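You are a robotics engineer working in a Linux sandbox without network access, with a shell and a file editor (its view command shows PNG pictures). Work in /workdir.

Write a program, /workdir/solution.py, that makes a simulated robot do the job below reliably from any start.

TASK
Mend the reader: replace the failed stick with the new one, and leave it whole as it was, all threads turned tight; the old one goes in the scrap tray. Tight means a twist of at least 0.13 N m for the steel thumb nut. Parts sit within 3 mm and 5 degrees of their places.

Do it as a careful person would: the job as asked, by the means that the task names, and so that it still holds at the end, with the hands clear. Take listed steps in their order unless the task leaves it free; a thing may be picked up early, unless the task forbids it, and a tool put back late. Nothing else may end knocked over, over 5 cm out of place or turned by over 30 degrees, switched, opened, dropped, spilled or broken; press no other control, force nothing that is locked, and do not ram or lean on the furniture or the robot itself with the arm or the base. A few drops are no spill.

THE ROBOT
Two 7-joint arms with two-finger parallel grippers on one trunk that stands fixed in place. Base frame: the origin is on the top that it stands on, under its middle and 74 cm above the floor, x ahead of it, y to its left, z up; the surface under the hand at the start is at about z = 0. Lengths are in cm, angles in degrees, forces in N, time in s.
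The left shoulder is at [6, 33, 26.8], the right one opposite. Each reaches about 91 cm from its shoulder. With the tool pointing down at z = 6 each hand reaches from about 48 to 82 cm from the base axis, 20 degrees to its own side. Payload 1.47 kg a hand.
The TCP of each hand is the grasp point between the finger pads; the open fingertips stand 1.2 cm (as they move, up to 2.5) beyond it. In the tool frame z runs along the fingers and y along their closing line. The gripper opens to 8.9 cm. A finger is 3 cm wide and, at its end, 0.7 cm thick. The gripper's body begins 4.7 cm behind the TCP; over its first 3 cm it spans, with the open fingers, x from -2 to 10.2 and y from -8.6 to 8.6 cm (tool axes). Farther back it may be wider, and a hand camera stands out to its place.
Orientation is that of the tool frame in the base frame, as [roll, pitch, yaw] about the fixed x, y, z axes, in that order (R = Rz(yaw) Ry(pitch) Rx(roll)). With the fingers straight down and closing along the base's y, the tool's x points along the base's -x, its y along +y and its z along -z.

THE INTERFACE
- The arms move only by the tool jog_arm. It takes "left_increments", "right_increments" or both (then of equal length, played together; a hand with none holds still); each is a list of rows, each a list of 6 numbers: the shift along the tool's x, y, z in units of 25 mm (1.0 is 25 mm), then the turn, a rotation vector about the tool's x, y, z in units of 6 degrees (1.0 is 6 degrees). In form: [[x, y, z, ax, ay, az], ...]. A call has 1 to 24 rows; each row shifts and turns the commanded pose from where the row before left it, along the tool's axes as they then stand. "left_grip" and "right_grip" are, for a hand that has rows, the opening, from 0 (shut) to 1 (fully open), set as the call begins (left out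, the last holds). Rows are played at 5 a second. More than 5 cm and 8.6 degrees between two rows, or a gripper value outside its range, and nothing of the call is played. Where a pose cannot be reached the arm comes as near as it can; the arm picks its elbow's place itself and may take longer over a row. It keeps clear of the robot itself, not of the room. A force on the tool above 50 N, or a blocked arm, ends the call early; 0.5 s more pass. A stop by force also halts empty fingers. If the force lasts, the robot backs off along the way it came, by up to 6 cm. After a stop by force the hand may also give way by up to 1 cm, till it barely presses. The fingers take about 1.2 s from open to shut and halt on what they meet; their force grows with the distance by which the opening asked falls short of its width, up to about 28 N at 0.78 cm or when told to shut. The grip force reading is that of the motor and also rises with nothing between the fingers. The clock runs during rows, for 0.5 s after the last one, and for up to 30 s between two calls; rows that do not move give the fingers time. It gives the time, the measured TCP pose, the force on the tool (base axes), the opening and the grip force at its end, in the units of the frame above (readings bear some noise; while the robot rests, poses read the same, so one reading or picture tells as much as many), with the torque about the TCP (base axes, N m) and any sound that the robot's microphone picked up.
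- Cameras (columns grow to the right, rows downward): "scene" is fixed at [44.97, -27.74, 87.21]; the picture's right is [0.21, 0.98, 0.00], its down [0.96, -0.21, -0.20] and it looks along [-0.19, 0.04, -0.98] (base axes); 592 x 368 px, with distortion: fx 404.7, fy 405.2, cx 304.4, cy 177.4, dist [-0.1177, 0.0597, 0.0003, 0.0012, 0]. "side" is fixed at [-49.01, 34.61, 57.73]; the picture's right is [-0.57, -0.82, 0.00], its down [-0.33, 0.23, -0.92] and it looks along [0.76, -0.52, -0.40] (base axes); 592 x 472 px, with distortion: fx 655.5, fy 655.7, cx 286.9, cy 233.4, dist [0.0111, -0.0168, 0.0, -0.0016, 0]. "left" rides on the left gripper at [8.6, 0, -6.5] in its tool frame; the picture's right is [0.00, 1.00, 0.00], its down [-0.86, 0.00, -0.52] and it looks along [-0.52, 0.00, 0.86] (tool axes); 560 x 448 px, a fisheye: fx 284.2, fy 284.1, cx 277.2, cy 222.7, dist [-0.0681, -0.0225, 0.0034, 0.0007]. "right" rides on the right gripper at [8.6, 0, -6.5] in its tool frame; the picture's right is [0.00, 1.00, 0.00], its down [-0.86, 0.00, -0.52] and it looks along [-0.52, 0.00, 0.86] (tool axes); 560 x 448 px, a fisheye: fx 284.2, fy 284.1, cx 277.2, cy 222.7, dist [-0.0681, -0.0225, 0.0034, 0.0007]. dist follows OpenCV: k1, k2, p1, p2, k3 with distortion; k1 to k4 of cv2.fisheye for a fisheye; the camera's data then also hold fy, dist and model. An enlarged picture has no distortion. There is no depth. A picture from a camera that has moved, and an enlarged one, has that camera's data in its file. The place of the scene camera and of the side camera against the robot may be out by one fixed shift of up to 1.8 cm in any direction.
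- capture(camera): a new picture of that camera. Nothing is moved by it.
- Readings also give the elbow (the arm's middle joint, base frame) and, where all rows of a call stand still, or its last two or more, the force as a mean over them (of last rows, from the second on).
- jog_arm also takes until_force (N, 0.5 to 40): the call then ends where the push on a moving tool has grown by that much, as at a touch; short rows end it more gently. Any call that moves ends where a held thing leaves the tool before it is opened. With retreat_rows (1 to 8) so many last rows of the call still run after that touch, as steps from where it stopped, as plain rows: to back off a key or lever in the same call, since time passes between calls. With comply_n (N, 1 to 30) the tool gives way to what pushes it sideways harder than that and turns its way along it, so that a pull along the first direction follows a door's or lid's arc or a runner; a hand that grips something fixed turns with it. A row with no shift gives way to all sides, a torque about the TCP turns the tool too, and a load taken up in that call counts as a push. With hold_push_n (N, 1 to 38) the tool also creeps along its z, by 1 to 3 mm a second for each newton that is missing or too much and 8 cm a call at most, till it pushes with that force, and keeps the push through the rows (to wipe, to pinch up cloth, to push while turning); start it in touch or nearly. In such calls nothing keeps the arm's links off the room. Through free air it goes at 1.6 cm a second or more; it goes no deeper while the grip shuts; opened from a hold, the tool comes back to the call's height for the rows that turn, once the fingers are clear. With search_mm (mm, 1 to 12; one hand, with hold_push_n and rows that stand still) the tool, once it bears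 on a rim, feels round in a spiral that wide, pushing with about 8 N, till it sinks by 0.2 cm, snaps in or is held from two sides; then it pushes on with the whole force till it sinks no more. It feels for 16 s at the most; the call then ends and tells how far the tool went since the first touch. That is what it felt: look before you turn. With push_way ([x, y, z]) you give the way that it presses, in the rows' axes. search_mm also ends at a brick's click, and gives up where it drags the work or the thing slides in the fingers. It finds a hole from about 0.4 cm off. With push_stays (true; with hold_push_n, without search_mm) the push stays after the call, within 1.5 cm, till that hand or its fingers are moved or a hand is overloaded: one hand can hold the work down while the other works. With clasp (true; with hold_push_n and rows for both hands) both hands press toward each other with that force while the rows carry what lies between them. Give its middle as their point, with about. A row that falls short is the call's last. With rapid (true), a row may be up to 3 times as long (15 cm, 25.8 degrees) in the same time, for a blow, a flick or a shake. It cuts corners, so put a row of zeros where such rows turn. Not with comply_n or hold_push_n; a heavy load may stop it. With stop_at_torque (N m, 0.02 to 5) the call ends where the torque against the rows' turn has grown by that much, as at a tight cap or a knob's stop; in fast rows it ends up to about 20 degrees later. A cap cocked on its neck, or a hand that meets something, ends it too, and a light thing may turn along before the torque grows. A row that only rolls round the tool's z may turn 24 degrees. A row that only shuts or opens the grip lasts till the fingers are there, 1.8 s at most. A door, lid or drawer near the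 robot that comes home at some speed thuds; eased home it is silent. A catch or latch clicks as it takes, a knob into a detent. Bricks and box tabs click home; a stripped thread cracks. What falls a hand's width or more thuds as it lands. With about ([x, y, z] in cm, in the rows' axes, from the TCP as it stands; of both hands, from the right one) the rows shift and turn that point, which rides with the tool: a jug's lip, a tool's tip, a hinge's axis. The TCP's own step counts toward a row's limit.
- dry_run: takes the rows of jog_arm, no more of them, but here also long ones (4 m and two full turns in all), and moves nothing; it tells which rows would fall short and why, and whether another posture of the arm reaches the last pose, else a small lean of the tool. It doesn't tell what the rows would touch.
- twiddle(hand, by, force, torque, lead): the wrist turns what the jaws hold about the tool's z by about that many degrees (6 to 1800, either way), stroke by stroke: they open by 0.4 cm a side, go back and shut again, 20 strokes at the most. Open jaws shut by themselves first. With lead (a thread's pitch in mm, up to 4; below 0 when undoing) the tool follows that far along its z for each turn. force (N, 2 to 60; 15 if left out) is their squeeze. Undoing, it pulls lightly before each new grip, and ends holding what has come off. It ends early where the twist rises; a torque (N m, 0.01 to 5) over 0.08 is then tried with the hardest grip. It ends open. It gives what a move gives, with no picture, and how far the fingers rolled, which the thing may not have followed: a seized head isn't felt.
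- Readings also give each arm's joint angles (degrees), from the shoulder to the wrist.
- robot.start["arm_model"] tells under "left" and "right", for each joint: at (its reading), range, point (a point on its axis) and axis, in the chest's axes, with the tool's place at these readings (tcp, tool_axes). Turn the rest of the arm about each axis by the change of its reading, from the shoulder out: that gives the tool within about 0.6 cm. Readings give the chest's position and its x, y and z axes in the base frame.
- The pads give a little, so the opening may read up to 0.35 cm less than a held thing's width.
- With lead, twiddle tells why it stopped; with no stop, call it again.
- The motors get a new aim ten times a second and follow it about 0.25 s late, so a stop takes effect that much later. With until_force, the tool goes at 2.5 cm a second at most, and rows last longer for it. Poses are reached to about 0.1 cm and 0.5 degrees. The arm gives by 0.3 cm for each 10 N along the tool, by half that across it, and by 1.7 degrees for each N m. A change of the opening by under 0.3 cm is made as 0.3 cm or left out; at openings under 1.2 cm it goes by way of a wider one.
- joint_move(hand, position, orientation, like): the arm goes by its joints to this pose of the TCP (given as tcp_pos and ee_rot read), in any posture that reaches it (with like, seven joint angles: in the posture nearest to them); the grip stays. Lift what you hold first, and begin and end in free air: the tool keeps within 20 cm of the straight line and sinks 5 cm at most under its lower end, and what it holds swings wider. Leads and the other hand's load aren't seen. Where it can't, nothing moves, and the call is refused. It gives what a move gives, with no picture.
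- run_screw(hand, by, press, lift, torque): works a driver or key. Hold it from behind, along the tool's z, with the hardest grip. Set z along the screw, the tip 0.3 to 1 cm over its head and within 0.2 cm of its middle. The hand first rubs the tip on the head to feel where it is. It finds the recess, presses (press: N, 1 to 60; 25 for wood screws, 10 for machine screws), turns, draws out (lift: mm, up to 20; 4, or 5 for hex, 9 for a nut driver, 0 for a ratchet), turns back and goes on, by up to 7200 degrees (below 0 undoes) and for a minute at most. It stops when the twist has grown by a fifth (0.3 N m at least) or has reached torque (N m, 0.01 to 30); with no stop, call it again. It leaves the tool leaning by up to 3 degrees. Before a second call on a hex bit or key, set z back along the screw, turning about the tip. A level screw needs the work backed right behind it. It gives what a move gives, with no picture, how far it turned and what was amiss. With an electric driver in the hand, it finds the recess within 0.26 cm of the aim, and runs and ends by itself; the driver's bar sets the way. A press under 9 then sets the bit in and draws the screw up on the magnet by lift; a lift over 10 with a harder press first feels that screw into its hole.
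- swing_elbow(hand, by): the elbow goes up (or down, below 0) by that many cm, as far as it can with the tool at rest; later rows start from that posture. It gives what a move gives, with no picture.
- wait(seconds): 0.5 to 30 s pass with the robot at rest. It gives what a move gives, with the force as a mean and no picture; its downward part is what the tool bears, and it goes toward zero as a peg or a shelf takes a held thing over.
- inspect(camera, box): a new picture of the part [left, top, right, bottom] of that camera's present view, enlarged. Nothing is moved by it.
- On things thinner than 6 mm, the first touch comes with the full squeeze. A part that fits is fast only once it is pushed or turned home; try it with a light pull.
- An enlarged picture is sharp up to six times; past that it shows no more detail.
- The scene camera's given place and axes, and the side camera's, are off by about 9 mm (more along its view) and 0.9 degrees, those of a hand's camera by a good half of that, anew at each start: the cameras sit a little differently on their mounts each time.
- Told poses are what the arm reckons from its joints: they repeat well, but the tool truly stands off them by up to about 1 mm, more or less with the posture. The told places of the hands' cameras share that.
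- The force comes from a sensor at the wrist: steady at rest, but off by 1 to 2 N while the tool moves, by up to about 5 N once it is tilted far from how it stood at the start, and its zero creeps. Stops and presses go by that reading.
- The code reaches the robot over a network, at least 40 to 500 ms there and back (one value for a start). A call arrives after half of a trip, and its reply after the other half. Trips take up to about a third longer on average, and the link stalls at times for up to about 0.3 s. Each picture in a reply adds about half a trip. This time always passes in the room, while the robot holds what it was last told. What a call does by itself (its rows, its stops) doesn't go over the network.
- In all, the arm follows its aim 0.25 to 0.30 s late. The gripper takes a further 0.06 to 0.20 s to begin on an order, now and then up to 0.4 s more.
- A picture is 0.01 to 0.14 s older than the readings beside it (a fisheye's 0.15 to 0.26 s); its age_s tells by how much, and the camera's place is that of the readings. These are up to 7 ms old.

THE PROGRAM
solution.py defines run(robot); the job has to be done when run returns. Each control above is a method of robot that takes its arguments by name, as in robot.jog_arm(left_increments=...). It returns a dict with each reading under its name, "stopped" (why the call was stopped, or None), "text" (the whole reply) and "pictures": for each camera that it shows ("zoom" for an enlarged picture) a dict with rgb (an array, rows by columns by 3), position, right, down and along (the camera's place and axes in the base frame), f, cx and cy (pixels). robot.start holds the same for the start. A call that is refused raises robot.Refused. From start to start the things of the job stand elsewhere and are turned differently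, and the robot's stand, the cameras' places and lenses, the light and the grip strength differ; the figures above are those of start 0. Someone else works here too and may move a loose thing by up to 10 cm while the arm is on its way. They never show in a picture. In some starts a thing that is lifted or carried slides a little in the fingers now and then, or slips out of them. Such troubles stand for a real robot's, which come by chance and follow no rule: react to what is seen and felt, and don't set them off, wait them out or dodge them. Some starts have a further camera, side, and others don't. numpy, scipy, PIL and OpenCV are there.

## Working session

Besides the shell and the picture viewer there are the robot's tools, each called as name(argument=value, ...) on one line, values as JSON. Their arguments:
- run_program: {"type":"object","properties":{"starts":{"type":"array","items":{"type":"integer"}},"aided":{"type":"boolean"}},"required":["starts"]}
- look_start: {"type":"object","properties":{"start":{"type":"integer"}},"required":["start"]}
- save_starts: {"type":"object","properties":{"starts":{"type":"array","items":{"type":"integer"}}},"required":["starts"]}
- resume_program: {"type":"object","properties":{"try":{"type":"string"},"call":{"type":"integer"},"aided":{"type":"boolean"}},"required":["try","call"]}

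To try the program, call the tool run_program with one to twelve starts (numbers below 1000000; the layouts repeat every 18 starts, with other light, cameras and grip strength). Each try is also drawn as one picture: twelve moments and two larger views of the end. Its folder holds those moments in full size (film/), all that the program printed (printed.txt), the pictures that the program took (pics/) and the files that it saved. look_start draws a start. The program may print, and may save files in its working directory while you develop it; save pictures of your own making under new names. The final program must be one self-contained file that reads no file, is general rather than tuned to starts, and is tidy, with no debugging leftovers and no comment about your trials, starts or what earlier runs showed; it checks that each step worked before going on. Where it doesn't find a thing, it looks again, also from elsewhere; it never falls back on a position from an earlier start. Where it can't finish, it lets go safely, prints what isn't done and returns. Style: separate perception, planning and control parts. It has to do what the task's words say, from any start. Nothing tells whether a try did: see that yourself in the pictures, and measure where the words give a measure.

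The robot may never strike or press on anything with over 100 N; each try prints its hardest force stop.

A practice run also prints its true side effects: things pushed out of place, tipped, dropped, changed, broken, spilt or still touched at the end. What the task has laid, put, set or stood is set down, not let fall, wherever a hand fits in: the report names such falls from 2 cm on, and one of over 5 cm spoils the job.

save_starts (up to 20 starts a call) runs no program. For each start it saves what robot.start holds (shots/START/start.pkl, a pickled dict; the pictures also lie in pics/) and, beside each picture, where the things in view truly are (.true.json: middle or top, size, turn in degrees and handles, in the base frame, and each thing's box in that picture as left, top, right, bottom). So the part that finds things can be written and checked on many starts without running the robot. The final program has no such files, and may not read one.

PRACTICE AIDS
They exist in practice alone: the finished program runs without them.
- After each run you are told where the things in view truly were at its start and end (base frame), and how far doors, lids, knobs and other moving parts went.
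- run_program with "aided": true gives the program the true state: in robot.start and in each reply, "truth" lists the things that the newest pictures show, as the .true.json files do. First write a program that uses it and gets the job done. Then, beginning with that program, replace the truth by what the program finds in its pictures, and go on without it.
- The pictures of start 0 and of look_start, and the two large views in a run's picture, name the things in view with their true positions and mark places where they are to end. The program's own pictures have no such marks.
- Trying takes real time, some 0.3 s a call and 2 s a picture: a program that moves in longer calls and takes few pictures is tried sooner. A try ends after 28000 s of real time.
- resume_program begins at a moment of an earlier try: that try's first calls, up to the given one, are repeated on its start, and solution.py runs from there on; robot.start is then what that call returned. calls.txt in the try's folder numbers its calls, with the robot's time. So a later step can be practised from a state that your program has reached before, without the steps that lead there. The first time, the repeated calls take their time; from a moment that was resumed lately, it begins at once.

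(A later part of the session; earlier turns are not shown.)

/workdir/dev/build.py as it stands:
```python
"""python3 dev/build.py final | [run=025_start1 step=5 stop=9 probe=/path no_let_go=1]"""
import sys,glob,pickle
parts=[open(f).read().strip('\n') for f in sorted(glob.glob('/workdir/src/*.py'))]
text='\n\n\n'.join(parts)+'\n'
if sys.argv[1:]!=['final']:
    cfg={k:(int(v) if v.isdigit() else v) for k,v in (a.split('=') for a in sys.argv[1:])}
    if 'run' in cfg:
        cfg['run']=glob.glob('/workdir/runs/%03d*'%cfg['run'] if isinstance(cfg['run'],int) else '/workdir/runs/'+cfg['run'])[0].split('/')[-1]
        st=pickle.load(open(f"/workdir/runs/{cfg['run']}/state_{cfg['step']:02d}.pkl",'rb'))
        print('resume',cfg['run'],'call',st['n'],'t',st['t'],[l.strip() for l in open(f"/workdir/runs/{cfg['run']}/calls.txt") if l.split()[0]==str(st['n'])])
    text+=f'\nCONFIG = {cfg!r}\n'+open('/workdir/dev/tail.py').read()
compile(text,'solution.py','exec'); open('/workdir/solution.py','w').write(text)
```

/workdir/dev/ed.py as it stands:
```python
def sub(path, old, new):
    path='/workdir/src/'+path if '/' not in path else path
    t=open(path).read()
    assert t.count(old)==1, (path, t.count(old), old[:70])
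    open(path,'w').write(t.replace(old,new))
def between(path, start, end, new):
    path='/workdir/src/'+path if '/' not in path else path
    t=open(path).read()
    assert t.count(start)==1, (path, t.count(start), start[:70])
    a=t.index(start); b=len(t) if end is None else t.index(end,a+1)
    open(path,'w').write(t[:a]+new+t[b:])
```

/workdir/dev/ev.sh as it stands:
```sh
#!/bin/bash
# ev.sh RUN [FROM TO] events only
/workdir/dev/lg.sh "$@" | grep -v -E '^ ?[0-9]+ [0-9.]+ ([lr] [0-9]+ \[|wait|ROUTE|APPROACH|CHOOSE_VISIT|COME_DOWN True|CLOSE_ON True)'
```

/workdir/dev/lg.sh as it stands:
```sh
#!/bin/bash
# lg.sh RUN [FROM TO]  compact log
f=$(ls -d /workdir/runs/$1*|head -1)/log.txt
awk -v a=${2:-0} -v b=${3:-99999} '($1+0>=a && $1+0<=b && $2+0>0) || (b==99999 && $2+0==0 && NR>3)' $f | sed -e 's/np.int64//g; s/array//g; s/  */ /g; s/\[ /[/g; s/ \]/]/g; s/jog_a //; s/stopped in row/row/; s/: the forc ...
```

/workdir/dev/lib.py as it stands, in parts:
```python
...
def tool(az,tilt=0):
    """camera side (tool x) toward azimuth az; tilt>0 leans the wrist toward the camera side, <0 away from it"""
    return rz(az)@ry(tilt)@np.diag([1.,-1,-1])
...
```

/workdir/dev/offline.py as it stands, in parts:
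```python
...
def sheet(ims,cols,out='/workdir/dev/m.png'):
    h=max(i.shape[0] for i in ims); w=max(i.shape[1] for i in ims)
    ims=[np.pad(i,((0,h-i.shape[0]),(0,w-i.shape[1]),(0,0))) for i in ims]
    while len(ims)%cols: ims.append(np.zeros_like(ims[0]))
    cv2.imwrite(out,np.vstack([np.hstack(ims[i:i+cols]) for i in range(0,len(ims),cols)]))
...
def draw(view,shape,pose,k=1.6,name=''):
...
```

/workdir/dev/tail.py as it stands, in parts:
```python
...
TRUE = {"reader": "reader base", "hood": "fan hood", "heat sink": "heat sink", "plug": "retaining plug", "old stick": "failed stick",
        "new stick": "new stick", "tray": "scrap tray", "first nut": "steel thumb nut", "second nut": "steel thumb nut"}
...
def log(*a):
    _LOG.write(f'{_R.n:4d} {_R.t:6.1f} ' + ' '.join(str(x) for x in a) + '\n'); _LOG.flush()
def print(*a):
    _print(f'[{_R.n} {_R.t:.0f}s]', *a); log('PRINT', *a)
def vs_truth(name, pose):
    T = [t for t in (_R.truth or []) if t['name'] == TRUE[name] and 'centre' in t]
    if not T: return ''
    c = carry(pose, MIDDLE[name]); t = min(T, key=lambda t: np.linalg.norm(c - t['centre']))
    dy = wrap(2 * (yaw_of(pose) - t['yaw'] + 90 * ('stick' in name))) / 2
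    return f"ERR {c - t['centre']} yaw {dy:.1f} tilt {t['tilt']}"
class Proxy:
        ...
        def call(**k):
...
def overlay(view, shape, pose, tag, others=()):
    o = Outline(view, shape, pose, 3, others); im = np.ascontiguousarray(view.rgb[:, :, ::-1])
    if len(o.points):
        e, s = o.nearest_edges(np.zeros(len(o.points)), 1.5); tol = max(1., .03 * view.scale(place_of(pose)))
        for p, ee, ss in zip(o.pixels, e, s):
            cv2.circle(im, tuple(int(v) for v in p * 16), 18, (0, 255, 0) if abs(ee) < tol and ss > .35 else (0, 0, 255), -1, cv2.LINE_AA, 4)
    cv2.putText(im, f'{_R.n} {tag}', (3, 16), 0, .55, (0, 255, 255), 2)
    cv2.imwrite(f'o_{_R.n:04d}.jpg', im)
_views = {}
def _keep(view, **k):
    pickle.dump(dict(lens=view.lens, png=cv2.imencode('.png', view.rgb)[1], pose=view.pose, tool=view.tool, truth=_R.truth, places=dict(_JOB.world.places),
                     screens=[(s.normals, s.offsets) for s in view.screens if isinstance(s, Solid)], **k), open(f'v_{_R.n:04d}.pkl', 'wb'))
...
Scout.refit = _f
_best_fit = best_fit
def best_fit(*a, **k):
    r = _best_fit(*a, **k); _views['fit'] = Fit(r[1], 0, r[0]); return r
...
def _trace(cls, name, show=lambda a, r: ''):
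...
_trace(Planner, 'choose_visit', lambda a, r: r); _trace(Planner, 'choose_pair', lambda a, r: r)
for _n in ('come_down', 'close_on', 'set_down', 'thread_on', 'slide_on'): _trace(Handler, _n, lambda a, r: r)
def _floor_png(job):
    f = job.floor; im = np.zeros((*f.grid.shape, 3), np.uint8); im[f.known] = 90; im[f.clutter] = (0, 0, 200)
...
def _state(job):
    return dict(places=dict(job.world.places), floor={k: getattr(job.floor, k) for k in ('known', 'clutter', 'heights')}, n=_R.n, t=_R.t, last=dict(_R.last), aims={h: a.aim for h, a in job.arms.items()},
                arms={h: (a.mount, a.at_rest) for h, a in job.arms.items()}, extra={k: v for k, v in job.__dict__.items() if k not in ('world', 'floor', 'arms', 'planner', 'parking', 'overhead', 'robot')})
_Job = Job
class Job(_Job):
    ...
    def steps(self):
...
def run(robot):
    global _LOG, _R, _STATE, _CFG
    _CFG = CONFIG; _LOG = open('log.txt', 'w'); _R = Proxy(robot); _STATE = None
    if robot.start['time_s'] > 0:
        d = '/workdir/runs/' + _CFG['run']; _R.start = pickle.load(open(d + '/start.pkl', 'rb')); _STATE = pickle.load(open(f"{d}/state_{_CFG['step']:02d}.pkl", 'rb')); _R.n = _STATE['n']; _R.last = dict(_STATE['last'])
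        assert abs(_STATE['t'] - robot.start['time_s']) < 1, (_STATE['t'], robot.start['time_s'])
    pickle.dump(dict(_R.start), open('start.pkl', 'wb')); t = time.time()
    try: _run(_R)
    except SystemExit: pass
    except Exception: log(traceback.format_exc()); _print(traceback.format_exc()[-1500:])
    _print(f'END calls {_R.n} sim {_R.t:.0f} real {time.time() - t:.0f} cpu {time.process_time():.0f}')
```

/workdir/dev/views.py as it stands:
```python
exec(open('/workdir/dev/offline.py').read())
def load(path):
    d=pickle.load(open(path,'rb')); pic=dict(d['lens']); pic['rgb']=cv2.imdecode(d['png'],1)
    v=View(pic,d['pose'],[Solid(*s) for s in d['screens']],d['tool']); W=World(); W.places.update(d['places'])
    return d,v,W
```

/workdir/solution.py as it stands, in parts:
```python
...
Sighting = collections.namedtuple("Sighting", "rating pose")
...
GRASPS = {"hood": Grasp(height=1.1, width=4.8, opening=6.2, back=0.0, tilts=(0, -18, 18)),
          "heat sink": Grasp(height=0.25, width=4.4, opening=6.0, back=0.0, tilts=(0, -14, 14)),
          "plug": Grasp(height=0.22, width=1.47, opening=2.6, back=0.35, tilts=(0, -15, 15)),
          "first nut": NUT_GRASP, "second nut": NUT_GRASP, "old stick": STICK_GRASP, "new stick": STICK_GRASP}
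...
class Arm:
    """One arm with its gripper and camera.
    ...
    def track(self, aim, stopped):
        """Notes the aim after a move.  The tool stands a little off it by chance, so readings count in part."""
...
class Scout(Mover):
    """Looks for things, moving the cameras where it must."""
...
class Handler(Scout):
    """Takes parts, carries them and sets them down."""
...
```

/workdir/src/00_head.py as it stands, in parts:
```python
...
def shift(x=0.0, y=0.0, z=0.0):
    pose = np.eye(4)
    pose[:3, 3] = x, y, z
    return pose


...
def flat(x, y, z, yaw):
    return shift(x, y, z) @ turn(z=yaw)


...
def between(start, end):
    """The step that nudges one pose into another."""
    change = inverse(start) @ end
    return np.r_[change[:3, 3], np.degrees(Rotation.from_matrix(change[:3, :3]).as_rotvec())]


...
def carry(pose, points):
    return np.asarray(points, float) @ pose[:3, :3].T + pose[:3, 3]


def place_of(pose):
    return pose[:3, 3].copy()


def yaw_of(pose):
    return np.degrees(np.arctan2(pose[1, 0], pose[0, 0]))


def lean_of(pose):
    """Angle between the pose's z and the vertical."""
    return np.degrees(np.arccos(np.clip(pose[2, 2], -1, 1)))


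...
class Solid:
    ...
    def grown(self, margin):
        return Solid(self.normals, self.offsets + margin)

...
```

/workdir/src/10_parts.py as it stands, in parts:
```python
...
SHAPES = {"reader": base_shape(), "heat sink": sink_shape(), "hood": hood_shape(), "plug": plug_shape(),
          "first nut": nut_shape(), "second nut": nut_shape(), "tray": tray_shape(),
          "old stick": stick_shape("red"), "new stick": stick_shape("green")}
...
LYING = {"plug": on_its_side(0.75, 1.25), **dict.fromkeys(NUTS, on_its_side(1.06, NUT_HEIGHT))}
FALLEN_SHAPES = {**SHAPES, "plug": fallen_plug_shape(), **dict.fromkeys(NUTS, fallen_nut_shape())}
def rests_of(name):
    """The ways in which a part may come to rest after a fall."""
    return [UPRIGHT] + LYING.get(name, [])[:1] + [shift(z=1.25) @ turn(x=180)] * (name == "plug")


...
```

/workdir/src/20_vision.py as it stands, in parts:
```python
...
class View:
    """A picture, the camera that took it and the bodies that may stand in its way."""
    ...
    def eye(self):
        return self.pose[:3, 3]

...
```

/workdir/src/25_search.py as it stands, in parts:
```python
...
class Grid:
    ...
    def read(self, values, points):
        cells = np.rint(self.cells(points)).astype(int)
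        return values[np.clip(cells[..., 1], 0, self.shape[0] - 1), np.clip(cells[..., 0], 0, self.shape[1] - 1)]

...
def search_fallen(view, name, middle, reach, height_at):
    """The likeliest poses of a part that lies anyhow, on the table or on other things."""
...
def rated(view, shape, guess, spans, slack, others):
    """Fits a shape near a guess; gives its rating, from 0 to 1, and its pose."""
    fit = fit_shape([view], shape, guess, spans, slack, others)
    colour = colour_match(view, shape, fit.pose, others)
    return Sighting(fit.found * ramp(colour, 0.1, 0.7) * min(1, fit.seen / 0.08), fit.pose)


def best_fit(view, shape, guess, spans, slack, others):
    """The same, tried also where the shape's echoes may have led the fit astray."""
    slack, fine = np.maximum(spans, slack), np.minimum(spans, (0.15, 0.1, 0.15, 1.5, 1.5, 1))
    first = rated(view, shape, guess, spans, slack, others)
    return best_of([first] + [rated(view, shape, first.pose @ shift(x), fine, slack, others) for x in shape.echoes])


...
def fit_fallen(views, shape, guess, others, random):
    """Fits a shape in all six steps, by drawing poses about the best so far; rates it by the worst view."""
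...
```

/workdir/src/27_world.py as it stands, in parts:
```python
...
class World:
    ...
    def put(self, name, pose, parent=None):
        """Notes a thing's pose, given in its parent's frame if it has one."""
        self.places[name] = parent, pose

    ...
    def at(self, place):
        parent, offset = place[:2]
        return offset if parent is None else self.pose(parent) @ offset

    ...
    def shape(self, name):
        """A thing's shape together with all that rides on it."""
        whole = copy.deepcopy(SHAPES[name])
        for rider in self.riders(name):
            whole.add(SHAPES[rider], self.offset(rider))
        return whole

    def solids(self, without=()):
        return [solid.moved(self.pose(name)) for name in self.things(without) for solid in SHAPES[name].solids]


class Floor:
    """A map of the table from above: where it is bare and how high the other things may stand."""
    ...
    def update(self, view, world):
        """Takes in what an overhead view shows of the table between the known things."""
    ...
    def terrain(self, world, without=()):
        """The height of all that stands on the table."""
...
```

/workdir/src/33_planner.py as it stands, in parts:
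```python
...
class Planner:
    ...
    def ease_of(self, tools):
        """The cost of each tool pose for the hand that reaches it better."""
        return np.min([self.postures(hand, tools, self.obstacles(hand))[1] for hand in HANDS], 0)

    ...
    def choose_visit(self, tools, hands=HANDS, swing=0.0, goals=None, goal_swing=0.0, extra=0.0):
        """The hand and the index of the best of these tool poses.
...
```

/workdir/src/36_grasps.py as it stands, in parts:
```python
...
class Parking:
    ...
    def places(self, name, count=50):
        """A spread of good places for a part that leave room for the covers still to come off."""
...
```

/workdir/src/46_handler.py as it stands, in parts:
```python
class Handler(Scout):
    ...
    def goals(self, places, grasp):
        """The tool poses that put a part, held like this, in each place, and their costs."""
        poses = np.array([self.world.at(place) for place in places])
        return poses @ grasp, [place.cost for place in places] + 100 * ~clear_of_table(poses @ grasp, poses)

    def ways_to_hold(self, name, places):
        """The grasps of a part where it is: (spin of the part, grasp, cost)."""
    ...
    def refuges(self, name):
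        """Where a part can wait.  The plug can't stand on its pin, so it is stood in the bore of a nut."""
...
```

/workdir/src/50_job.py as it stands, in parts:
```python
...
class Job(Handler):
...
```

```bash
cd /workdir && dev/ev.sh 031_start20 440 520; python3 - <<'E'
exec(open('/workdir/dev/views.py').read())
d,v,W=load('runs/031_start20/v_0458.pkl'); name=d['name']; shape=SHAPES[name]; oth=W.solids(without=[name])
print(d['spans'])
slack=(0.03,0.03,0.03,0.3,0.3,0.3)
r,pose=best_fit(v,shape,d['guess'],d['spans'],slack,oth)
print(r,between(d['guess'],pose),between(d['guess'],d['result']))
sl=np.maximum(d['spans'],slack)
first=rated(v,shape,d['guess'],d['spans'],sl,oth); print(first.rating,between(d['guess'],first.pose))
for x in shape.echoes:
    s=rated(v,shape,first.pose@shift(x),np.minimum(d['spans'],(0.15,0.1,0.15,1.5,1.5,1)),sl,oth); print(x,s.rating,between(d['guess'],s.pose))
sheet([draw(v,shape,d['result'],1.3,'old'),draw(v,shape,pose,1.3,'new')],2)
E
```

```text
 440 847.5 RATE new stick left 0.60 [13.85 -14.56 0] yaw -64.2 moved [0.23 0.03 0 0 0 0.66] ERR [0.02 -0.01 0] yaw -0.2 tilt 90
 442 847.5 RATE new stick left 0.60 [13.85 -14.57 0] yaw -64.2 moved [-0.03 -0.06 0 0 0 -0.16] ERR [0.03 -0.02 0] yaw -0.2 tilt 90
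 443 847.5 RATE new stick left 0.49 [13.85 -14.56 0] yaw 115.8 moved [-2.18 0.1 0 0 0 179.82] ERR [0.27 -0.51 0] yaw -0.2 tilt 90
 444 847.5 RATE new stick left 0.17 [15.55 -19.3 0] yaw -77.4 moved [-1.57 -0.09 0 0 0 -5.41] ERR [1.79 -4.73 0] yaw -13.4 tilt 90
 450 865.5 RATE reader left 0.99 [29.28 -1.45 0] yaw -130.7 moved [0 -0.01 0 -0.04 0.02 0.03] ERR [-0.02 0.05 -0.05] yaw 0.3 tilt 0
 451 865.5 REFIT new stick on left True rating 0.99 moved [-0.01 0.01 -0.01 -0.01 -0.24 -0.08] ERR [0 -0.03 -0.05] yaw 0.1 tilt 90
 453 871.5 THREAD_ON True
 454 873.0 SLIDE_ON True
 457 876.7 RATE reader left 0.81 [29.29 -1.48 -0.02] yaw -130.8 moved [0.01 0.03 -0.02 -0.37 0.07 -0.11] ERR [0 0.01 -0.07] yaw 0.2 tilt 0
 458 876.7 REFIT new stick on reader True rating 0.79 moved [0.71 0.03 0.03 0.01 0.1 0.36] ERR [-0.46 -0.63 -0.09] yaw -0.4 tilt 89
 458 876.7 PRINT CONFIRM new stick True [0.71 0.03 0.03 0.01 0.1 0.36]
 461 881.9 RATE reader left 0.89 [29.28 -1.46 0] yaw -130.7 moved [0 -0.02 0 -0.14 0.06 0.1] ERR [-0.02 0.03 -0.05] yaw 0.3 tilt 0
 467 893.9 RATE reader left 0.99 [29.26 -1.47 -0.02] yaw -130.7 moved [0.01 -0.01 -0.02 -0.03 0.01 0.01] ERR [-0.03 0.03 -0.07] yaw 0.3 tilt 0
 468 893.9 REFIT new stick on left True rating 0.99 moved [-0.78 0.01 0.01 -0.01 1.08 -0.11] ERR [-0.05 -0.02 -0.1] yaw 0.4 tilt 89
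 470 900.1 THREAD_ON True
 471 901.3 SLIDE_ON True
 474 904.4 RATE reader left 0.97 [29.28 -1.48 0.01] yaw -130.7 moved [0 0.02 0.01 -0.27 -0.04 -0.02] ERR [-0.01 0.01 -0.04] yaw 0.3 tilt 0
 475 904.4 REFIT new stick on reader True rating 0.99 moved [0 0 0.01 0.01 0.03 0.02] ERR [-0.02 0.04 0.02] yaw 0.4 tilt 90
 475 904.4 PRINT CONFIRM new stick True [0 0 0.01 0.01 0.03 0.02]
 475 904.4 ===== 12 push the new stick home
 475 904.4 CHOOSE_PAIR ('right', 43, 5)
 477 915.5 joint l 1 [0 0 0 0 0 0] -> [-22.63, 49.47, 33.96] [-179.9, 0.2, 149.9] F [1.2, -0.3, -0.4] T [0.06, 0.19, -0.01] w 3.19 q [-144 -29 -4 125 -2 84 2] 
 479 922.2 joint r 1 [0 0 0 0 0 0] -> [25.86, -9.78, 34.04] [179.9, -0.1, -130.7] F [0.1, -0.1, -0.2] T [0.02, 0.01, 0.0] w 0.0 q [28 -35 15 129 8 86 171] 
 481 926.0 RATE reader right 0.95 [29.27 -1.43 0.01] yaw -130.6 moved [-0.03 -0.05 0.01 -0.01 -0.01 0.05] ERR [-0.03 0.07 -0.04] yaw 0.4 tilt 0
 483 933.5 joint l 1 [0 0 0 0 0 0] -> [29.78, -0.86, 34.02] [180.0, 0.0, 49.4] F [1.4, -0.4, -0.5] T [0.06, 0.22, -0.01] w 3.19 q [53 -13 2 112 0 81 104] 
 485 937.2 RATE reader left 0.91 [29.29 -1.45 -0.03] yaw -130.6 moved [0 0.04 -0.03 0 -0.07 -0.02] ERR [0 0.05 -0.08] yaw 0.4 tilt 0
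 494 952.1 RATE reader left 0.94 [29.3 -1.47 -0.05] yaw -130.6 moved [0.01 0.01 -0.05 -0.02 -0.11 0.05] ERR [0 0.04 -0.1] yaw 0.4 tilt 0
 504 969.5 PRINT SLIDE True snap [2.4 7. 4.3]
 511 987.2 joint r 1 [0 0 0 0 0 0] -> [-22.6, -49.46, 34.03] [179.9, 0.1, -150.1] F [0.3, 0.0, -0.1] T [0.0, 0.06, -0.01] w 0.0 q [-146 -29 -3 125 -2 83 2] 
 512 987.2 RATE reader left 0.80 [29.29 -1.45 -0.01] yaw -130.7 moved [-0.01 -0.01 -0.01 0.04 -0.08 -0.1] ERR [-0.01 0.05 -0.06] yaw 0.3 tilt 0
 513 987.2 REFIT new stick on reader True rating 0.65 moved [0.33 0.02 -0.02 0.01 0.07 -0.03] ERR [-0.03 -0.03 -0.04] yaw 0.3 tilt 90
 514 987.2 RATE reader left 0.96 [29.29 -1.45 -0.01] yaw -130.7 moved [0 0 -0.01 0.08 -0.07 -0.01] ERR [-0.01 0.05 -0.06] yaw 0.3 tilt 0
 514 987.2 PRINT STICK [0.04 0.02 -0.02 0.01 0.07 -0.03]
 514 987.2 ===== 13 push the plug in
 517 995.1 RATE first nut left 0.80 [35.04 -10.88 0] yaw -11.0 moved [0.01 -0.11 0 0 0 0] ERR [0.04 0.02 -0.05] yaw 89.0 tilt 0
(0.5, 0.5, 0, 0, 0, 3)
0.7765759302467444 [-0.17  0.02  0.02  0.    0.07  0.37] [0.71 0.03 0.03 0.01 0.1  0.36]
0.7765759302467444 [-0.17  0.02  0.02  0.    0.07  0.37]
-0.8 0.14955197285110647 [-0.97  0.02  0.04 -0.    0.12  0.37]
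-0.4 0.0 [-0.61  0.02  0.03  0.    0.06  0.36]
0.4 0.44942325900783275 [0.31 0.03 0.03 0.01 0.07 0.38]
0.8 0.732984567147612 [0.71 0.03 0.03 0.01 0.1  0.36]
```

View /workdir/dev/m.png

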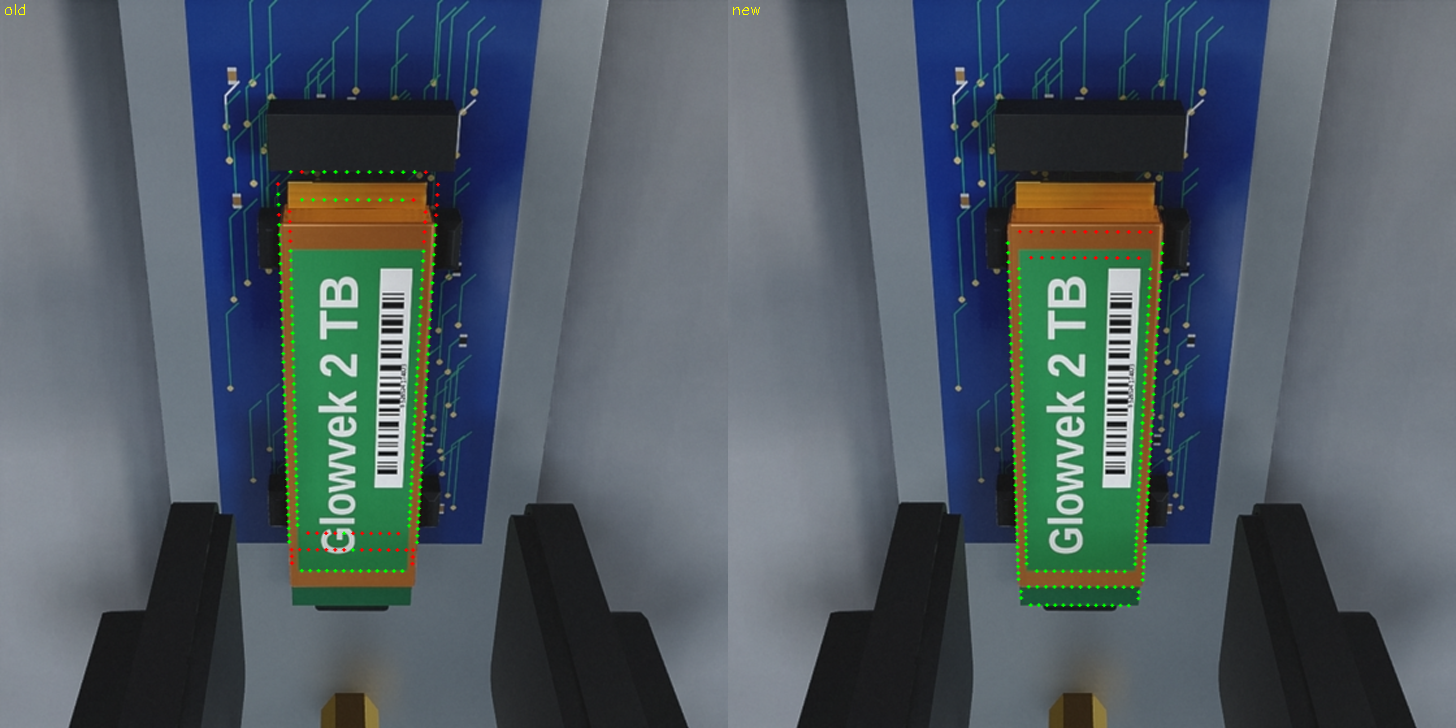

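```bash
cd /workdir && dev/ev.sh 031_start21 490 600 | cut -c1-200; ls runs/031_start21/pics | tail -90 | grep png | tr '\n' ' '
```

```text
 492 845.6 RATE reader left 0.99 [25.52 5.12 0.04] yaw -91.6 moved [0 -0.02 0.04 0.23 0.03 0] ERR [0.01 0.02 -0.01] yaw 0.4 tilt 0
 498 857.8 PRINT the old stick slipped out of the fingers; looking for it
 502 860.2 RATE old stick left 0.00 [24.31 0.84 0] yaw -112.0 moved [0 0 0 0 0 0] ERR [-0.09 -0.1 -2.] yaw 3.0 tilt 90
 503 860.2 RATE old stick left 0.00 [26.71 0.24 0] yaw -80.0 moved [0 0 0 0 0 0] ERR [2.16 -0.68 -2.] yaw 35.0 tilt 90
 504 860.2 RATE old stick left 0.12 [27.69 9.93 0] yaw 72.0 moved [-1.98 -0.03 0 0 0 -179.98] ERR [3.11 8.47 -2.] yaw 7.0 tilt 90
 507 862.3 RATE old stick left 0.00 [24.11 0.64 0] yaw -112.0 moved [0 0 0 0 0 0] ERR [-0.29 -0.3 -2.] yaw 3.0 tilt 90
 508 862.3 RATE old stick left 0.00 [26.71 0.24 0] yaw -80.0 moved [0 0 0 0 0 0] ERR [2.16 -0.68 -2.] yaw 35.0 tilt 90
 509 862.3 RATE old stick left 0.17 [27.61 9.98 0] yaw 72.3 moved [-1.81 -0.06 0 0 0 -179.69] ERR [3.03 8.51 -2.] yaw 7.3 tilt 90
 512 864.4 RATE old stick left 0.00 [24.31 0.84 0] yaw -112.0 moved [0 0 0 0 0 0] ERR [-0.09 -0.1 -2.] yaw 3.0 tilt 90
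 513 864.4 RATE old stick left 0.29 [11.5 -14.3 0] yaw 124.2 moved [0.27 -0.2 0 0 0 -179.84] ERR [-12.85 -15.73 -2.] yaw 59.2 tilt 90
 514 864.4 RATE old stick left 0.19 [27.63 9.39 0] yaw 72.9 moved [-1.19 -0.05 0 0 0 -179.09] ERR [3.04 7.92 -2.] yaw 7.9 tilt 90
 516 872.8 joint l 1 [0 0 0 0 0 0] -> [-22.61, 49.48, 33.96] [179.9, 0.2, 150.2] F [0.5, -0.1, -0.9] T [0.02, 0.08, -0.01] w 3.19 q [-145 -29 -4 126 -2 83 2] 
 518 872.8 RATE old stick None 0.00 [25.6 1.2 0] yaw -112.0 moved [0 0 0 0 0 0] ERR [1.2 0.26 -2.] yaw 3.0 tilt 90
 519 872.8 RATE old stick None 0.44 [7.12 -14.49 0] yaw -144.9 moved [0.71 -0.22 0 0 0 -4.94] ERR [-17.15 -15.52 -2.] yaw -29.9 tilt 90
 520 872.8 RATE old stick None 0.31 [8.01 -18.37 0] yaw -53.9 moved [0.95 0.29 0 0 0 -1.91] ERR [-16.65 -19.34 -2.] yaw 61.1 tilt 90
 524 885.1 RATE old stick left 0.19 [19.11 34.01 0] yaw 19.4 moved [-1.48 0.27 0 0 0 -172.62] ERR [-5.65 32.71 -2.] yaw -45.6 tilt 90
 525 885.1 RATE old stick left 0.10 [26.38 59.62 0] yaw -0.1 moved [-1.12 -0.74 0 0 0 -176.05] ERR [1.6 58.42 -2.] yaw -65.1 tilt 90
 526 885.1 RATE old stick left 0.00 [25.74 45.59 0] yaw 179.9 moved [-0.14 -0.02 0 0 0 -0.12] ERR [1.52 44.39 -2.] yaw -65.1 tilt 90
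 528 893.8 joint l 1 [0 0 0 0 0 0] -> [36.05, 22.09, 34.0] [179.9, -0.2, 80.1] F [0.7, 0.1, -0.9] T [-0.01, 0.09, -0.01] w 3.19 q [19 -31 1 127 0 84 100] 
 531 895.9 RATE old stick left 0.01 [19.62 36.35 0] yaw 156.6 moved [-0.56 -0.09 0 0 0 -3.41] ERR [-4.62 35.04 -2.] yaw -88.4 tilt 90
 532 895.9 RATE old stick left 0.00 [18.37 25.16 0] yaw 179.9 moved [0.09 0.1 0 0 0 -4.08] ERR [-5.85 23.96 -2.] yaw -65.1 tilt 90
 533 895.9 RATE old stick left 0.00 [40.8 34.16 0] yaw -90.1 moved [-0.3 0.13 0 0 0 1.95] ERR [16.3 33.24 -2.] yaw 24.9 tilt 90
 537 907.7 RATE old stick left 0.02 [25.75 44.16 0] yaw 179.9 moved [0.11 -0.1 0 0 0 -0.11] ERR [1.53 42.96 -2.] yaw -65.1 tilt 90
 538 907.7 RATE old stick left 0.18 [17.43 40.59 0] yaw 179.7 moved [0.23 -0.12 0 0 0 -0.31] ERR [-6.79 39.38 -2.] yaw -65.3 tilt 90
 539 907.7 RATE old stick left 0.00 [27.01 41.88 0] yaw 180.0 moved [-0.55 -0.02 0 0 0 -0.01] ERR [2.79 40.68 -2.] yaw -65.0 tilt 90
 543 919.4 RATE old stick left 0.00 [24.51 0.61 0] yaw -112.0 moved [0 0 0 0 0 0] ERR [0.12 -0.33 -2.] yaw 3.0 tilt 90
 544 919.4 RATE old stick left 0.15 [22.18 -22.01 0] yaw -58.0 moved [0.5 -0.39 0 0 0 6.01] ERR [-2.47 -22.98 -2.] yaw 57.0 tilt 90
 545 919.4 RATE old stick left 0.46 [8.23 -13.63 0] yaw 34.7 moved [-0.63 0.06 0 0 0 174.71] ERR [-16.5 -14.99 -2.] yaw -30.3 tilt 90
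 549 930.4 RATE old stick left 0.00 [24.91 1.01 0] yaw -112.0 moved [0 0 0 0 0 0] ERR [0.52 0.07 -2.] yaw 3.0 tilt 90
 550 930.4 RATE old stick left 0.39 [22.33 -21.59 0] yaw 122.7 moved [-0.27 -0.04 0 0 0 178.7] ERR [-2.01 -23.03 -2.] yaw 57.7 tilt 90
 551 930.4 RATE old stick left 0.00 [26.91 0.81 0] yaw -88.0 moved [0 0 0 0 0 0] ERR [2.4 -0.11 -2.] yaw 27.0 tilt 90
 553 938.8 joint l 1 [0 0 0 0 0 0] -> [-22.64, 49.52, 33.96] [-179.9, 0.0, 150.1] F [1.0, -0.3, -0.7] T [0.04, 0.12, -0.02] w 3.19 q [-145 -29 -3 126 -2 83 2] 
 557 948.5 RATE old stick right 0.00 [23.77 -42.27 0] yaw 159.7 moved [-0.82 0.1 0 0 0 -4.32] ERR [-0.47 -43.57 -2.] yaw -85.3 tilt 90
 558 948.5 RATE old stick right 0.00 [20.35 -41.16 0] yaw 165.4 moved [0.68 0.01 0 0 0 1.4] ERR [-3.88 -42.43 -2.] yaw -79.6 tilt 90
 559 948.5 RATE old stick right 0.00 [25.56 -42.72 0] yaw 166.9 moved [-0.15 -0.07 0 0 0 2.86] ERR [1.34 -43.98 -2.] yaw -78.1 tilt 90
 561 957.2 joint r 1 [0 0 0 0 0 0] -> [36.03, -22.07, 34.03] [-179.9, 0.0, -80.0] F [-0.6, -0.5, -0.2] T [0.07, -0.08, -0.03] w 0.0 q [21 -31 -1 127 0 84 100] 
 564 959.3 RATE old stick right 0.42 [22.87 -22.39 0] yaw -57.1 moved [0.29 -0.18 0 0 0 -1.11] ERR [-1.78 -23.36 -2.] yaw 57.9 tilt 90
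 565 959.3 RATE old stick right 0.36 [14.96 -19.43 0] yaw -55.3 moved [0.6 0.19 0 0 0 0.66] ERR [-9.7 -20.4 -2.] yaw 59.7 tilt 90
 566 959.3 RATE old stick right 0.16 [14.31 -22.82 0] yaw 33.8 moved [-0.03 0.73 0 0 0 177.75] ERR [-10.42 -24.17 -2.] yaw -31.2 tilt 90
 570 970.2 RATE old stick right 0.34 [22.43 -21.59 0] yaw 122.6 moved [-0.22 0.12 0 0 0 178.59] ERR [-1.92 -23.03 -2.] yaw 57.6 tilt 90
 571 970.2 RATE old stick right 0.18 [14.09 -18.37 0] yaw 122.7 moved [-1.21 0.86 0 0 0 178.68] ERR [-10.25 -19.8 -2.] yaw 57.7 tilt 90
 572 970.2 RATE old stick right 0.31 [11.01 -22.39 0] yaw -55.3 moved [0.37 -0.09 0 0 0 -3.3] ERR [-13.64 -23.36 -2.] yaw 59.7 tilt 90
 576 981.8 RATE old stick right 0.00 [24.51 1.61 0] yaw -112.0 moved [0 0 0 0 0 0] ERR [0.12 0.67 -2.] yaw 3.0 tilt 90
 577 981.8 RATE old stick right 0.19 [8.9 -22.7 0] yaw -53.9 moved [-1.01 -0.5 0 0 0 -1.88] ERR [-15.76 -23.67 -2.] yaw 61.1 tilt 90
 578 981.8 RATE old stick right 0.17 [7.14 -14.27 0] yaw -142.1 moved [0.31 0.11 0 0 0 -2.12] ERR [-17.13 -15.3 -2.] yaw -27.1 tilt 90
 582 992.9 RATE old stick right 0.00 [24.71 0.81 0] yaw -112.0 moved [0 0 0 0 0 0] ERR [0.32 -0.13 -2.] yaw 3.0 tilt 90
 583 992.9 RATE old stick right 0.44 [22.6 -21.73 0] yaw -57.2 moved [0.28 0.16 0 0 0 -1.21] ERR [-2.05 -22.69 -2.] yaw 57.8 tilt 90
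 584 992.9 RATE old stick right 0.44 [8.06 -13.76 0] yaw 34.7 moved [-0.41 0.05 0 0 0 174.67] ERR [-16.67 -15.12 -2.] yaw -30.3 tilt 90
 584 992.9 PRINT Could not put the old stick in the tray: the old stick is nowhere to be seen.
 584 992.9 Traceback (most recent call last):
 586 998.1 PRINT Not done: put the old stick in the tray; lay the new stick in; push the new stick home; push the plug in; put the heat sink on; put the hood on; put the first nut on; tighten the firs
567_zoom.png 570_scene.png 571_zoom.png 572_zoom.png 573_zoom.png 576_left.png 577_zoom.png 578_zoom.png 579_zoom.png 583_left.png 584_zoom.png 585_zoom.png 586_zoom.png 589_left.png 590_zoom.png 591_zoom.png 592_zoom.png 596_left.png 597_zoom.png 598_zoom.png 599_zoom.png 602_left.png 603_zoom.png 604_zoom.png 605_zoom.png 610_right.png 611_zoom.png 612_zoom.png 613_zoom.png 617_right.png 618_zoom.png 619_zoom.png 620_zoom.png 624_right.png 625_zoom.png 626_zoom.png 627_zoom.png 630_right.png 631_zoom.png 632_zoom.png 633_zoom.png 636_right.png 637_zoom.png 638_zoom.png 639_zoom.png 
```

```bash
cd /workdir && cat > dev/t_fallen.py <<'E'
exec(open('/workdir/dev/views.py').read())
import json
run='runs/031_start21'
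zs=[load(f'{run}/v_{n:04d}.pkl') for n in (502,507,512,543,549)]
d,v,W=zs[0]
print([t for t in d['truth'] if t['name']=='failed stick'])
name='old stick'
floor=Floor(); tops=floor.grid.grown(floor.terrain(W,without=[name]),SHAPES[name].radius+1)
oth=[s.grown(.15) for s in W.solids(without=[name])]
rnd=np.random.default_rng(0); ims=[]
for pic,(d,v,_) in zip((554,559,564),zs):
    j=json.load(open(f'{run}/pics/{pic}_left.json')); j['rgb']=cv2.imread(f'{run}/pics/{pic}_left.png')[:,:,::-1]
    whole=View(j,v.pose,v.screens,v.tool)
    t=time.time(); gs=search_fallen(whole,name,place_of(W.pose(name)),11,functools.partial(floor.grid.read,tops)); print('search',time.time()-t, v.tool[:3,3])
    for g in gs:
        t=time.time(); r,p=fit_fallen([v],FALLEN_SHAPES[name],g,oth,rnd)
        print(pic,place_of(g),round(yaw_of(g)),'->',round(r,2),carry(p,(-.28,0,.4)),round(yaw_of(p),1),round(lean_of(p),1),f'{time.time()-t:.1f}s')
        if r>.3: ims.append(draw(v,FALLEN_SHAPES[name],p,0.9,f'{r:.2f}'))
if ims: sheet(ims[:6],3)
E
python3 dev/t_fallen.py
```

```text
[{'name': 'failed stick', 'centre': [24.5, 1.2, 2.4], 'size': [2.2, 0.8, 8.2], 'yaw': -25.0, 'tilt': 90, 'foot_top_z': [2.0, 2.8]}]
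search 0.7451775074005127 [23.86 -0.59 14.02]
554 [24.31  0.84  1.2 ] -112 -> 0.99 [24.51  1.2   2.32] -115.4 0.4 0.6s
554 [26.91  0.84  3.2 ] -80 -> 0.04 [26.96  0.48  4.59] -71.0 28.8 0.8s
554 [27.31  7.84  2.2 ] 72 -> 0.0 [27.7   5.07  3.73] 88.4 11.8 0.5s
search 0.7435004711151123 [23.91 -0.57 22.02]
559 [24.31  0.84  1.2 ] -112 -> 0.98 [24.49  1.17  2.24] -115.5 1.0 0.6s
559 [26.91  0.64  3.2 ] -80 -> 0.05 [26.92  0.25  5.38] -71.0 29.4 0.8s
559 [24.91  2.64  0.  ] -112 -> 0.01 [25.07  2.46  1.8 ] -116.1 2.5 0.6s
559 [27.31  8.04  2.2 ] 72 -> 0.26 [27.69  7.65  2.56] 64.4 17.5 0.4s
search 0.7431390285491943 [23.91 -0.58 29.93]
564 [24.31  0.84  1.2 ] -112 -> 0.98 [24.5   1.15  2.15] -115.5 1.3 0.6s
564 [26.71  0.64  2.2 ] -80 -> 0.0 [26.68 -0.28  3.42] -91.7 1.7 0.8s
564 [25.11  2.64  0.  ] -112 -> 0.01 [25.11  2.47  1.79] -116.0 5.2 0.6s
564 [27.31  8.24  3.2 ] 72 -> 0.27 [27.71  7.65  2.78] 64.2 15.0 0.3s
```

View /workdir/dev/m.png

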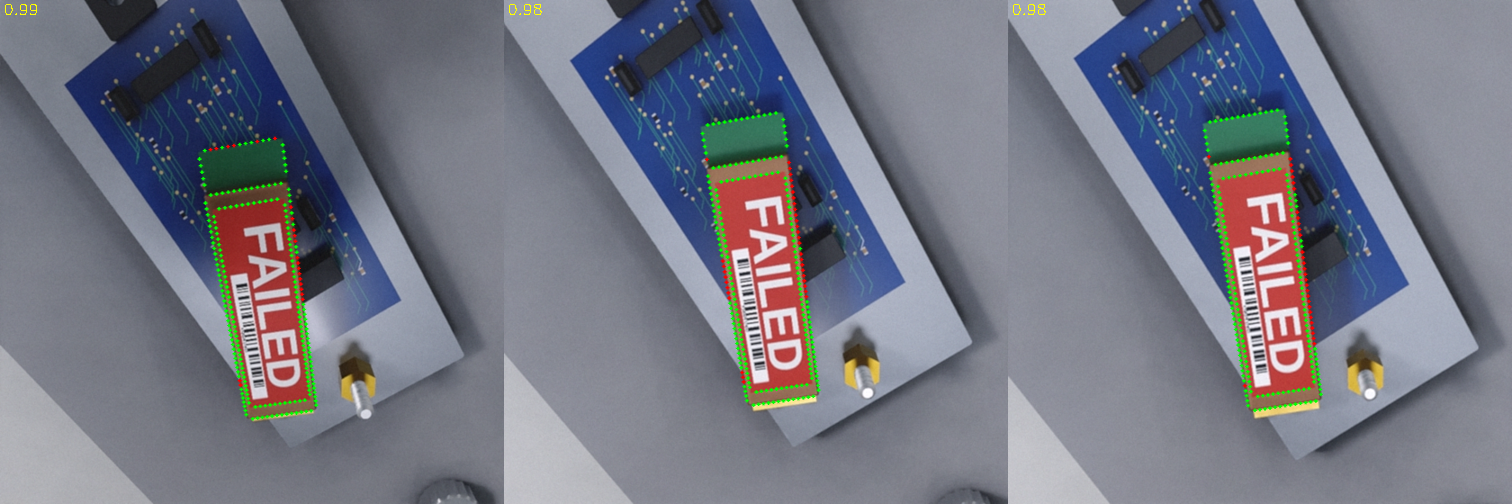

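```bash
cd /workdir && cat > dev/t_fgrasp.py <<'E'
exec(open('/workdir/dev/views.py').read())
for f in sorted(glob.glob('/workdir/src/[45]*.py')): exec(compile(open(f).read(),f,'exec'))
run='runs/031_start21'
class R:
    start=pickle.load(open(run+'/start.pkl','rb'))
job=Job(R); st=pickle.load(open(run+'/state_10.pkl','rb'))
job.world.places.update(st['places']); job.floor.__dict__.update(st['floor'])
W=job.world; print({k:(v[0],place_of(v[1])) for k,v in W.places.items()})
def plan(name,pose):
    old=W.places[name]
    W.put(name,pose); job.fallen={name:[]}
    t=time.time(); places=job.refuges(name); t1=time.time()
    options=job.ways_to_hold(name,places); t2=time.time()
    hand,index=job.planner.choose_visit([W.pose(name)@s@g for s,g,_ in options],goals=lambda k:job.goals(places,options[k][1]),extra=np.array([c for *_,c in options]))
    s,g,c=options[index]; tool=W.pose(name)@s@g
    tools,costs=job.goals(places,g); k=np.argmin(costs+job.planner.ease_of(tools))
    print(name,len(options),hand,f'cost {c:.1f}','tool z',tool[:3,2],'x',tool[:3,0],'at',place_of(tool),'in part',between(np.eye(4),g),'| place',places[k].parent,place_of(W.at(places[k])),'lean',round(lean_of(W.at(places[k]))),'tool z',tools[k][:3,2],f'cost {costs[k]:.1f}',f'{t1-t:.1f} {t2-t1:.1f} {time.time()-t2:.1f}s')
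    W.places[name]=old
plan('old stick',flat(24.38,.95,2.0,-115.4))
for yaw in (0,90,200):
    plan('plug',flat(33,-8,0,yaw)@LYING['plug'][0])
    plan('first nut',flat(33,-8,0,yaw)@LYING['first nut'][0])
plan('plug',flat(33,-8,0,0)@rests_of('plug')[2])
plan('first nut',flat(33,-8,0,0))
plan('hood',flat(33,-12,0,20)); plan('heat sink',flat(33,-12,0,20))
E
python3 dev/t_fgrasp.py
```

```text
{'left': (None, array([25.51,  5.31, 12.02])), 'right': (None, array([-22.59, -49.46,  33.98])), 'old stick': ('reader', array([ 0.02, -0.02,  1.38])), 'plug': ('second nut', array([0. , 0. , 1.1])), 'heat sink': (None, array([40.1 ,  4.68, -0.  ])), 'hood': (None, array([ 38.62, -17.89,  -0.  ])), 'first nut': (None, array([ 25.26, -10.26,  -0.  ])), 'second nut': (None, array([ 34.11, -10.35,  -0.  ])), 'reader': (None, array([25.54,  5.12,  0.03])), 'tray': (None, array([ 10.75, -18.65,   0.  ])), 'new stick': (None, array([ 22.58, -21.96,   0.  ]))}
old stick 10 right cost 2.3 tool z [ 0. -0. -1.] x [0.43 0.9  0.  ] at [24.38  0.95  4.69] in part [ -0.    -0.     2.69   0.   180.     0.  ] | place None [14.54  9.12  0.  ] lean 0 tool z [ 0. -0. -1.] cost 0.6 0.1 0.7 2.1sTraceback (most recent call last):
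  File "/workdir/dev/t_fgrasp.py", line 21, in <module>
    plan('plug',flat(33,-8,0,yaw)@LYING['plug'][0])
    ~~~~^^^^^^^^^^^^^^^^^^^^^^^^^^^^^^^^^^^^^^^^^^^
  File "/workdir/dev/t_fgrasp.py", line 13, in plan
    options=job.ways_to_hold(name,places); t2=time.time()
  File "/workdir/src/46_handler.py", line 22, in ways_to_hold
    options = fallen_grasps(name, world.pose(name), world.solids(without=[name]), self.planner.random)
  File "/workdir/src/36_grasps.py", line 65, in fallen_grasps
    raise Failure(f"the fingers can't get at the {name} where it lies")
Failure: the fingers can't get at the plug where it lies
```

```bash
cd /workdir && sed -i 's/flat(33,-8,0/flat(16,4,0/; s/flat(33,-12,0,20)/flat(14,2,0,80)/g' dev/t_fgrasp.py && python3 dev/t_fgrasp.py 2>&1 | tail -n +2
```

```text
old stick 10 right cost 2.3 tool z [ 0. -0. -1.] x [0.43 0.9  0.  ] at [24.38  0.95  4.69] in part [ -0.    -0.     2.69   0.   180.     0.  ] | place None [14.54  9.12  0.  ] lean 0 tool z [ 0. -0. -1.] cost 0.6 0.1 0.7 2.2s
plug 14 right cost 4.8 tool z [ 0. -0. -1.] x [1. 0. 0.] at [16.02  4.    2.9 ] in part [   2.15    0.      0.6   127.28    0.   -127.28] | place None [15.07 10.3   0.75] lean 90 tool z [-0. -0. -1.] cost 4.5 0.2 0.7 1.6s
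first nut 14 right cost 5.2 tool z [ 0. -0. -1.] x [1. 0. 0.] at [16.    4.    3.21] in part [   2.15    0.      0.55  127.28    0.   -127.28] | place None [15.01 11.84  1.06] lean 90 tool z [-0. -0. -1.] cost 4.7 0.3 0.7 2.6s
plug 14 left cost 3.2 tool z [ 0.    0.87 -0.5 ] x [0.   0.5  0.87] at [16.    2.72  2.78] in part [  2.03   0.     1.91 173.87   0.   -46.59] | place first nut [ 25.26 -10.26   1.1 ] lean 0 tool z [ 0.03  0.5  -0.87] cost 0.0 0.2 0.7 1.6s
first nut 14 right cost 4.5 tool z [ 0. -0. -1.] x [0. 1. 0.] at [16.    4.    3.01] in part [   1.95    0.      0.55  127.28    0.   -127.28] | place None [15.01 10.34  1.06] lean 90 tool z [-0. -0. -1.] cost 4.3 0.3 0.7 2.8s
plug 13 left cost 4.3 tool z [ 0. -0. -1.] x [0.94 0.34 0.  ] at [15.98  3.99  2.9 ] in part [ -2.15   0.     0.6  127.28  -0.   127.28] | place None [ 18.51 -10.05   0.75] lean 90 tool z [-0. -0. -1.] cost 4.1 0.3 0.7 1.5s
first nut 13 left cost 4.9 tool z [ 0. -0. -1.] x [0.94 0.34 0.  ] at [16.    4.    3.01] in part [ -1.95   0.     0.55 127.28  -0.   127.28] | place None [ 18.57 -10.09   1.06] lean 90 tool z [-0. -0. -1.] cost 4.7 0.3 0.7 2.6s
Traceback (most recent call last):
  File "/workdir/dev/t_fgrasp.py", line 23, in <module>
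    plan('plug',flat(16,4,0,0)@rests_of('plug')[2])
    ~~~~^^^^^^^^^^^^^^^^^^^^^^^^^^^^^^^^^^^^^^^^^^^
  File "/workdir/dev/t_fgrasp.py", line 14, in plan
    hand,index=job.planner.choose_visit([W.pose(name)@s@g for s,g,_ in options],goals=lambda k:job.goals(places,options[k][1]),extra=np.array([c for *_,c in options]))
               ~~~~~~~~~~~~~~~~~~~~~~~~^^^^^^^^^^^^^^^^^^^^^^^^^^^^^^^^^^^^^^^^^^^^^^^^^^^^^^^^^^^^^^^^^^^^^^^^^^^^^^^^^^^^^^^^^^^^^^^^^^^^^^^^^^^^^^^^^^^^^^^^^^^^^^^^
  File "/workdir/src/33_planner.py", line 150, in choose_visit
    raise Unreachable("no hand reaches there")
Unreachable: no hand reaches there
```

```bash
cd /workdir && cat > /tmp/e1.py <<'E'
exec(open('/workdir/dev/ed.py').read())
p='/workdir/dev/tail.py'; s=open(p).read()
s=s.replace("""_best_fit = best_fit
""","""_rate_fallen = Scout.rate_fallen
def _rf(self, arm, name, guess, views=()):
    t = time.process_time(); (rating, pose), vs = _rate_fallen(self, arm, name, guess, views)
    log('FALLEN', name, arm.name, len(vs), f'{rating:.2f}', place_of(pose), f'yaw {yaw_of(pose):.1f} lean {lean_of(pose):.1f}', 'moved', between(guess, pose), vs_truth(name, pose), f'cpu {time.process_time() - t:.1f}')
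    overlay(_views['last'], FALLEN_SHAPES[name], pose, f'fallen {name} {rating:.2f}', self.world.solids(without=[name]))
    _keep(_views['last'], kind='fallen', name=name, guess=guess, result=pose)
    return Sighting(rating, pose), vs
Scout.rate_fallen = _rf
_search_fallen = search_fallen
def search_fallen(view, name, middle, reach, height_at):
    _keep(view, kind='search', name=name, middle=middle, reach=reach); r = _search_fallen(view, name, middle, reach, height_at)
    log('SEARCH_FALLEN', name, middle, [place_of(p) for p in r], [t for t in _R.truth or [] if t['name'] == TRUE[name]]); return r
_jog = Arm.jog; _carries = collections.Counter(); _armed = {}
def _j(self, steps, opening=None, **options):
    if self.load and self.load in _armed and len(steps) > 5:
        share = _armed.pop(self.load); k = max(2, int(share * len(steps))); _jog(self, steps[:k]); log('INJECT DROP', self.load, place_of(self.world.pose(self.load)))
        w = GRASPS[self.load].width
        for width in (w + 1.6, w + 1.6, w - 1):
            self.call('jog_arm', **{self.name + '_increments': [[0] * 6], self.name + '_grip': width / 8.9})
        self.track(self.aim, 'the held thing left the tool'); return 'left'
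    return _jog(self, steps, opening, **options)
Arm.jog = _j
_carry_to = Handler.carry_to
def _c(self, arm, places, swing=0.0):
    _carries[arm.load] += 1
    for item in str(_CFG.get('drop', '')).split(','):
        f = item.split(':')
        if len(f) == 4 and os.getcwd().endswith('start' + f[0]) and f[1] == arm.load and int(f[2]) == _carries[arm.load]: _armed[arm.load] = float(f[3])
    return _carry_to(self, arm, places, swing)
Handler.carry_to = _c
_best_fit = best_fit
""")
s=s.replace("""for _n in ('come_down', 'close_on', 'set_down', 'thread_on', 'slide_on'): _trace(Handler, _n, lambda a, r: r)
""","""for _n in ('come_down', 'close_on', 'set_down', 'thread_on', 'slide_on', 'confirm', 'move_part'): _trace(Handler, _n, lambda a, r: r)
for _n in ('run_down', 'join_in', 'push_plug'): _trace(Job, _n, lambda a, r: r)
for _n in ('find', 'discover', 'find_fallen'): _trace(Scout, _n, lambda a, r: a[-1])
_trace(Scout, 'locate', lambda a, r: r or 'MOVED')
for _n in ('urge', 'bear'): _trace(Arm, _n, lambda a, r: (r, [(h, x.push) for h, x in _JOB.arms.items() if not x.at_rest]))
""")
s=s.replace("('world', 'floor', 'arms', 'planner', 'parking', 'overhead', 'robot')","('world', 'floor', 'arms', 'planner', 'parking', 'overhead', 'robot', 'fallen')")
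open(p,'w').write(s)
E
python3 /tmp/e1.py; sed -i 's/COME_DOWN True|CLOSE_ON True)/COME_DOWN True|CLOSE_ON True|LOCATE True|CONFIRM True|MOVE_PART True|JOIN_IN True)/' dev/ev.sh; python3 dev/build.py stop=99 && python3 -c "
import importlib.util
s=importlib.util.spec_from_file_location('s','solution.py'); m=importlib.util.module_from_spec(s); s.loader.exec_module(m); print('ok')"; df -h /workdir | tail -1; du -sh runs
```

```text
ok
/dev/vda        252G  2.9G   79G   4% /
1.5G	runs
```

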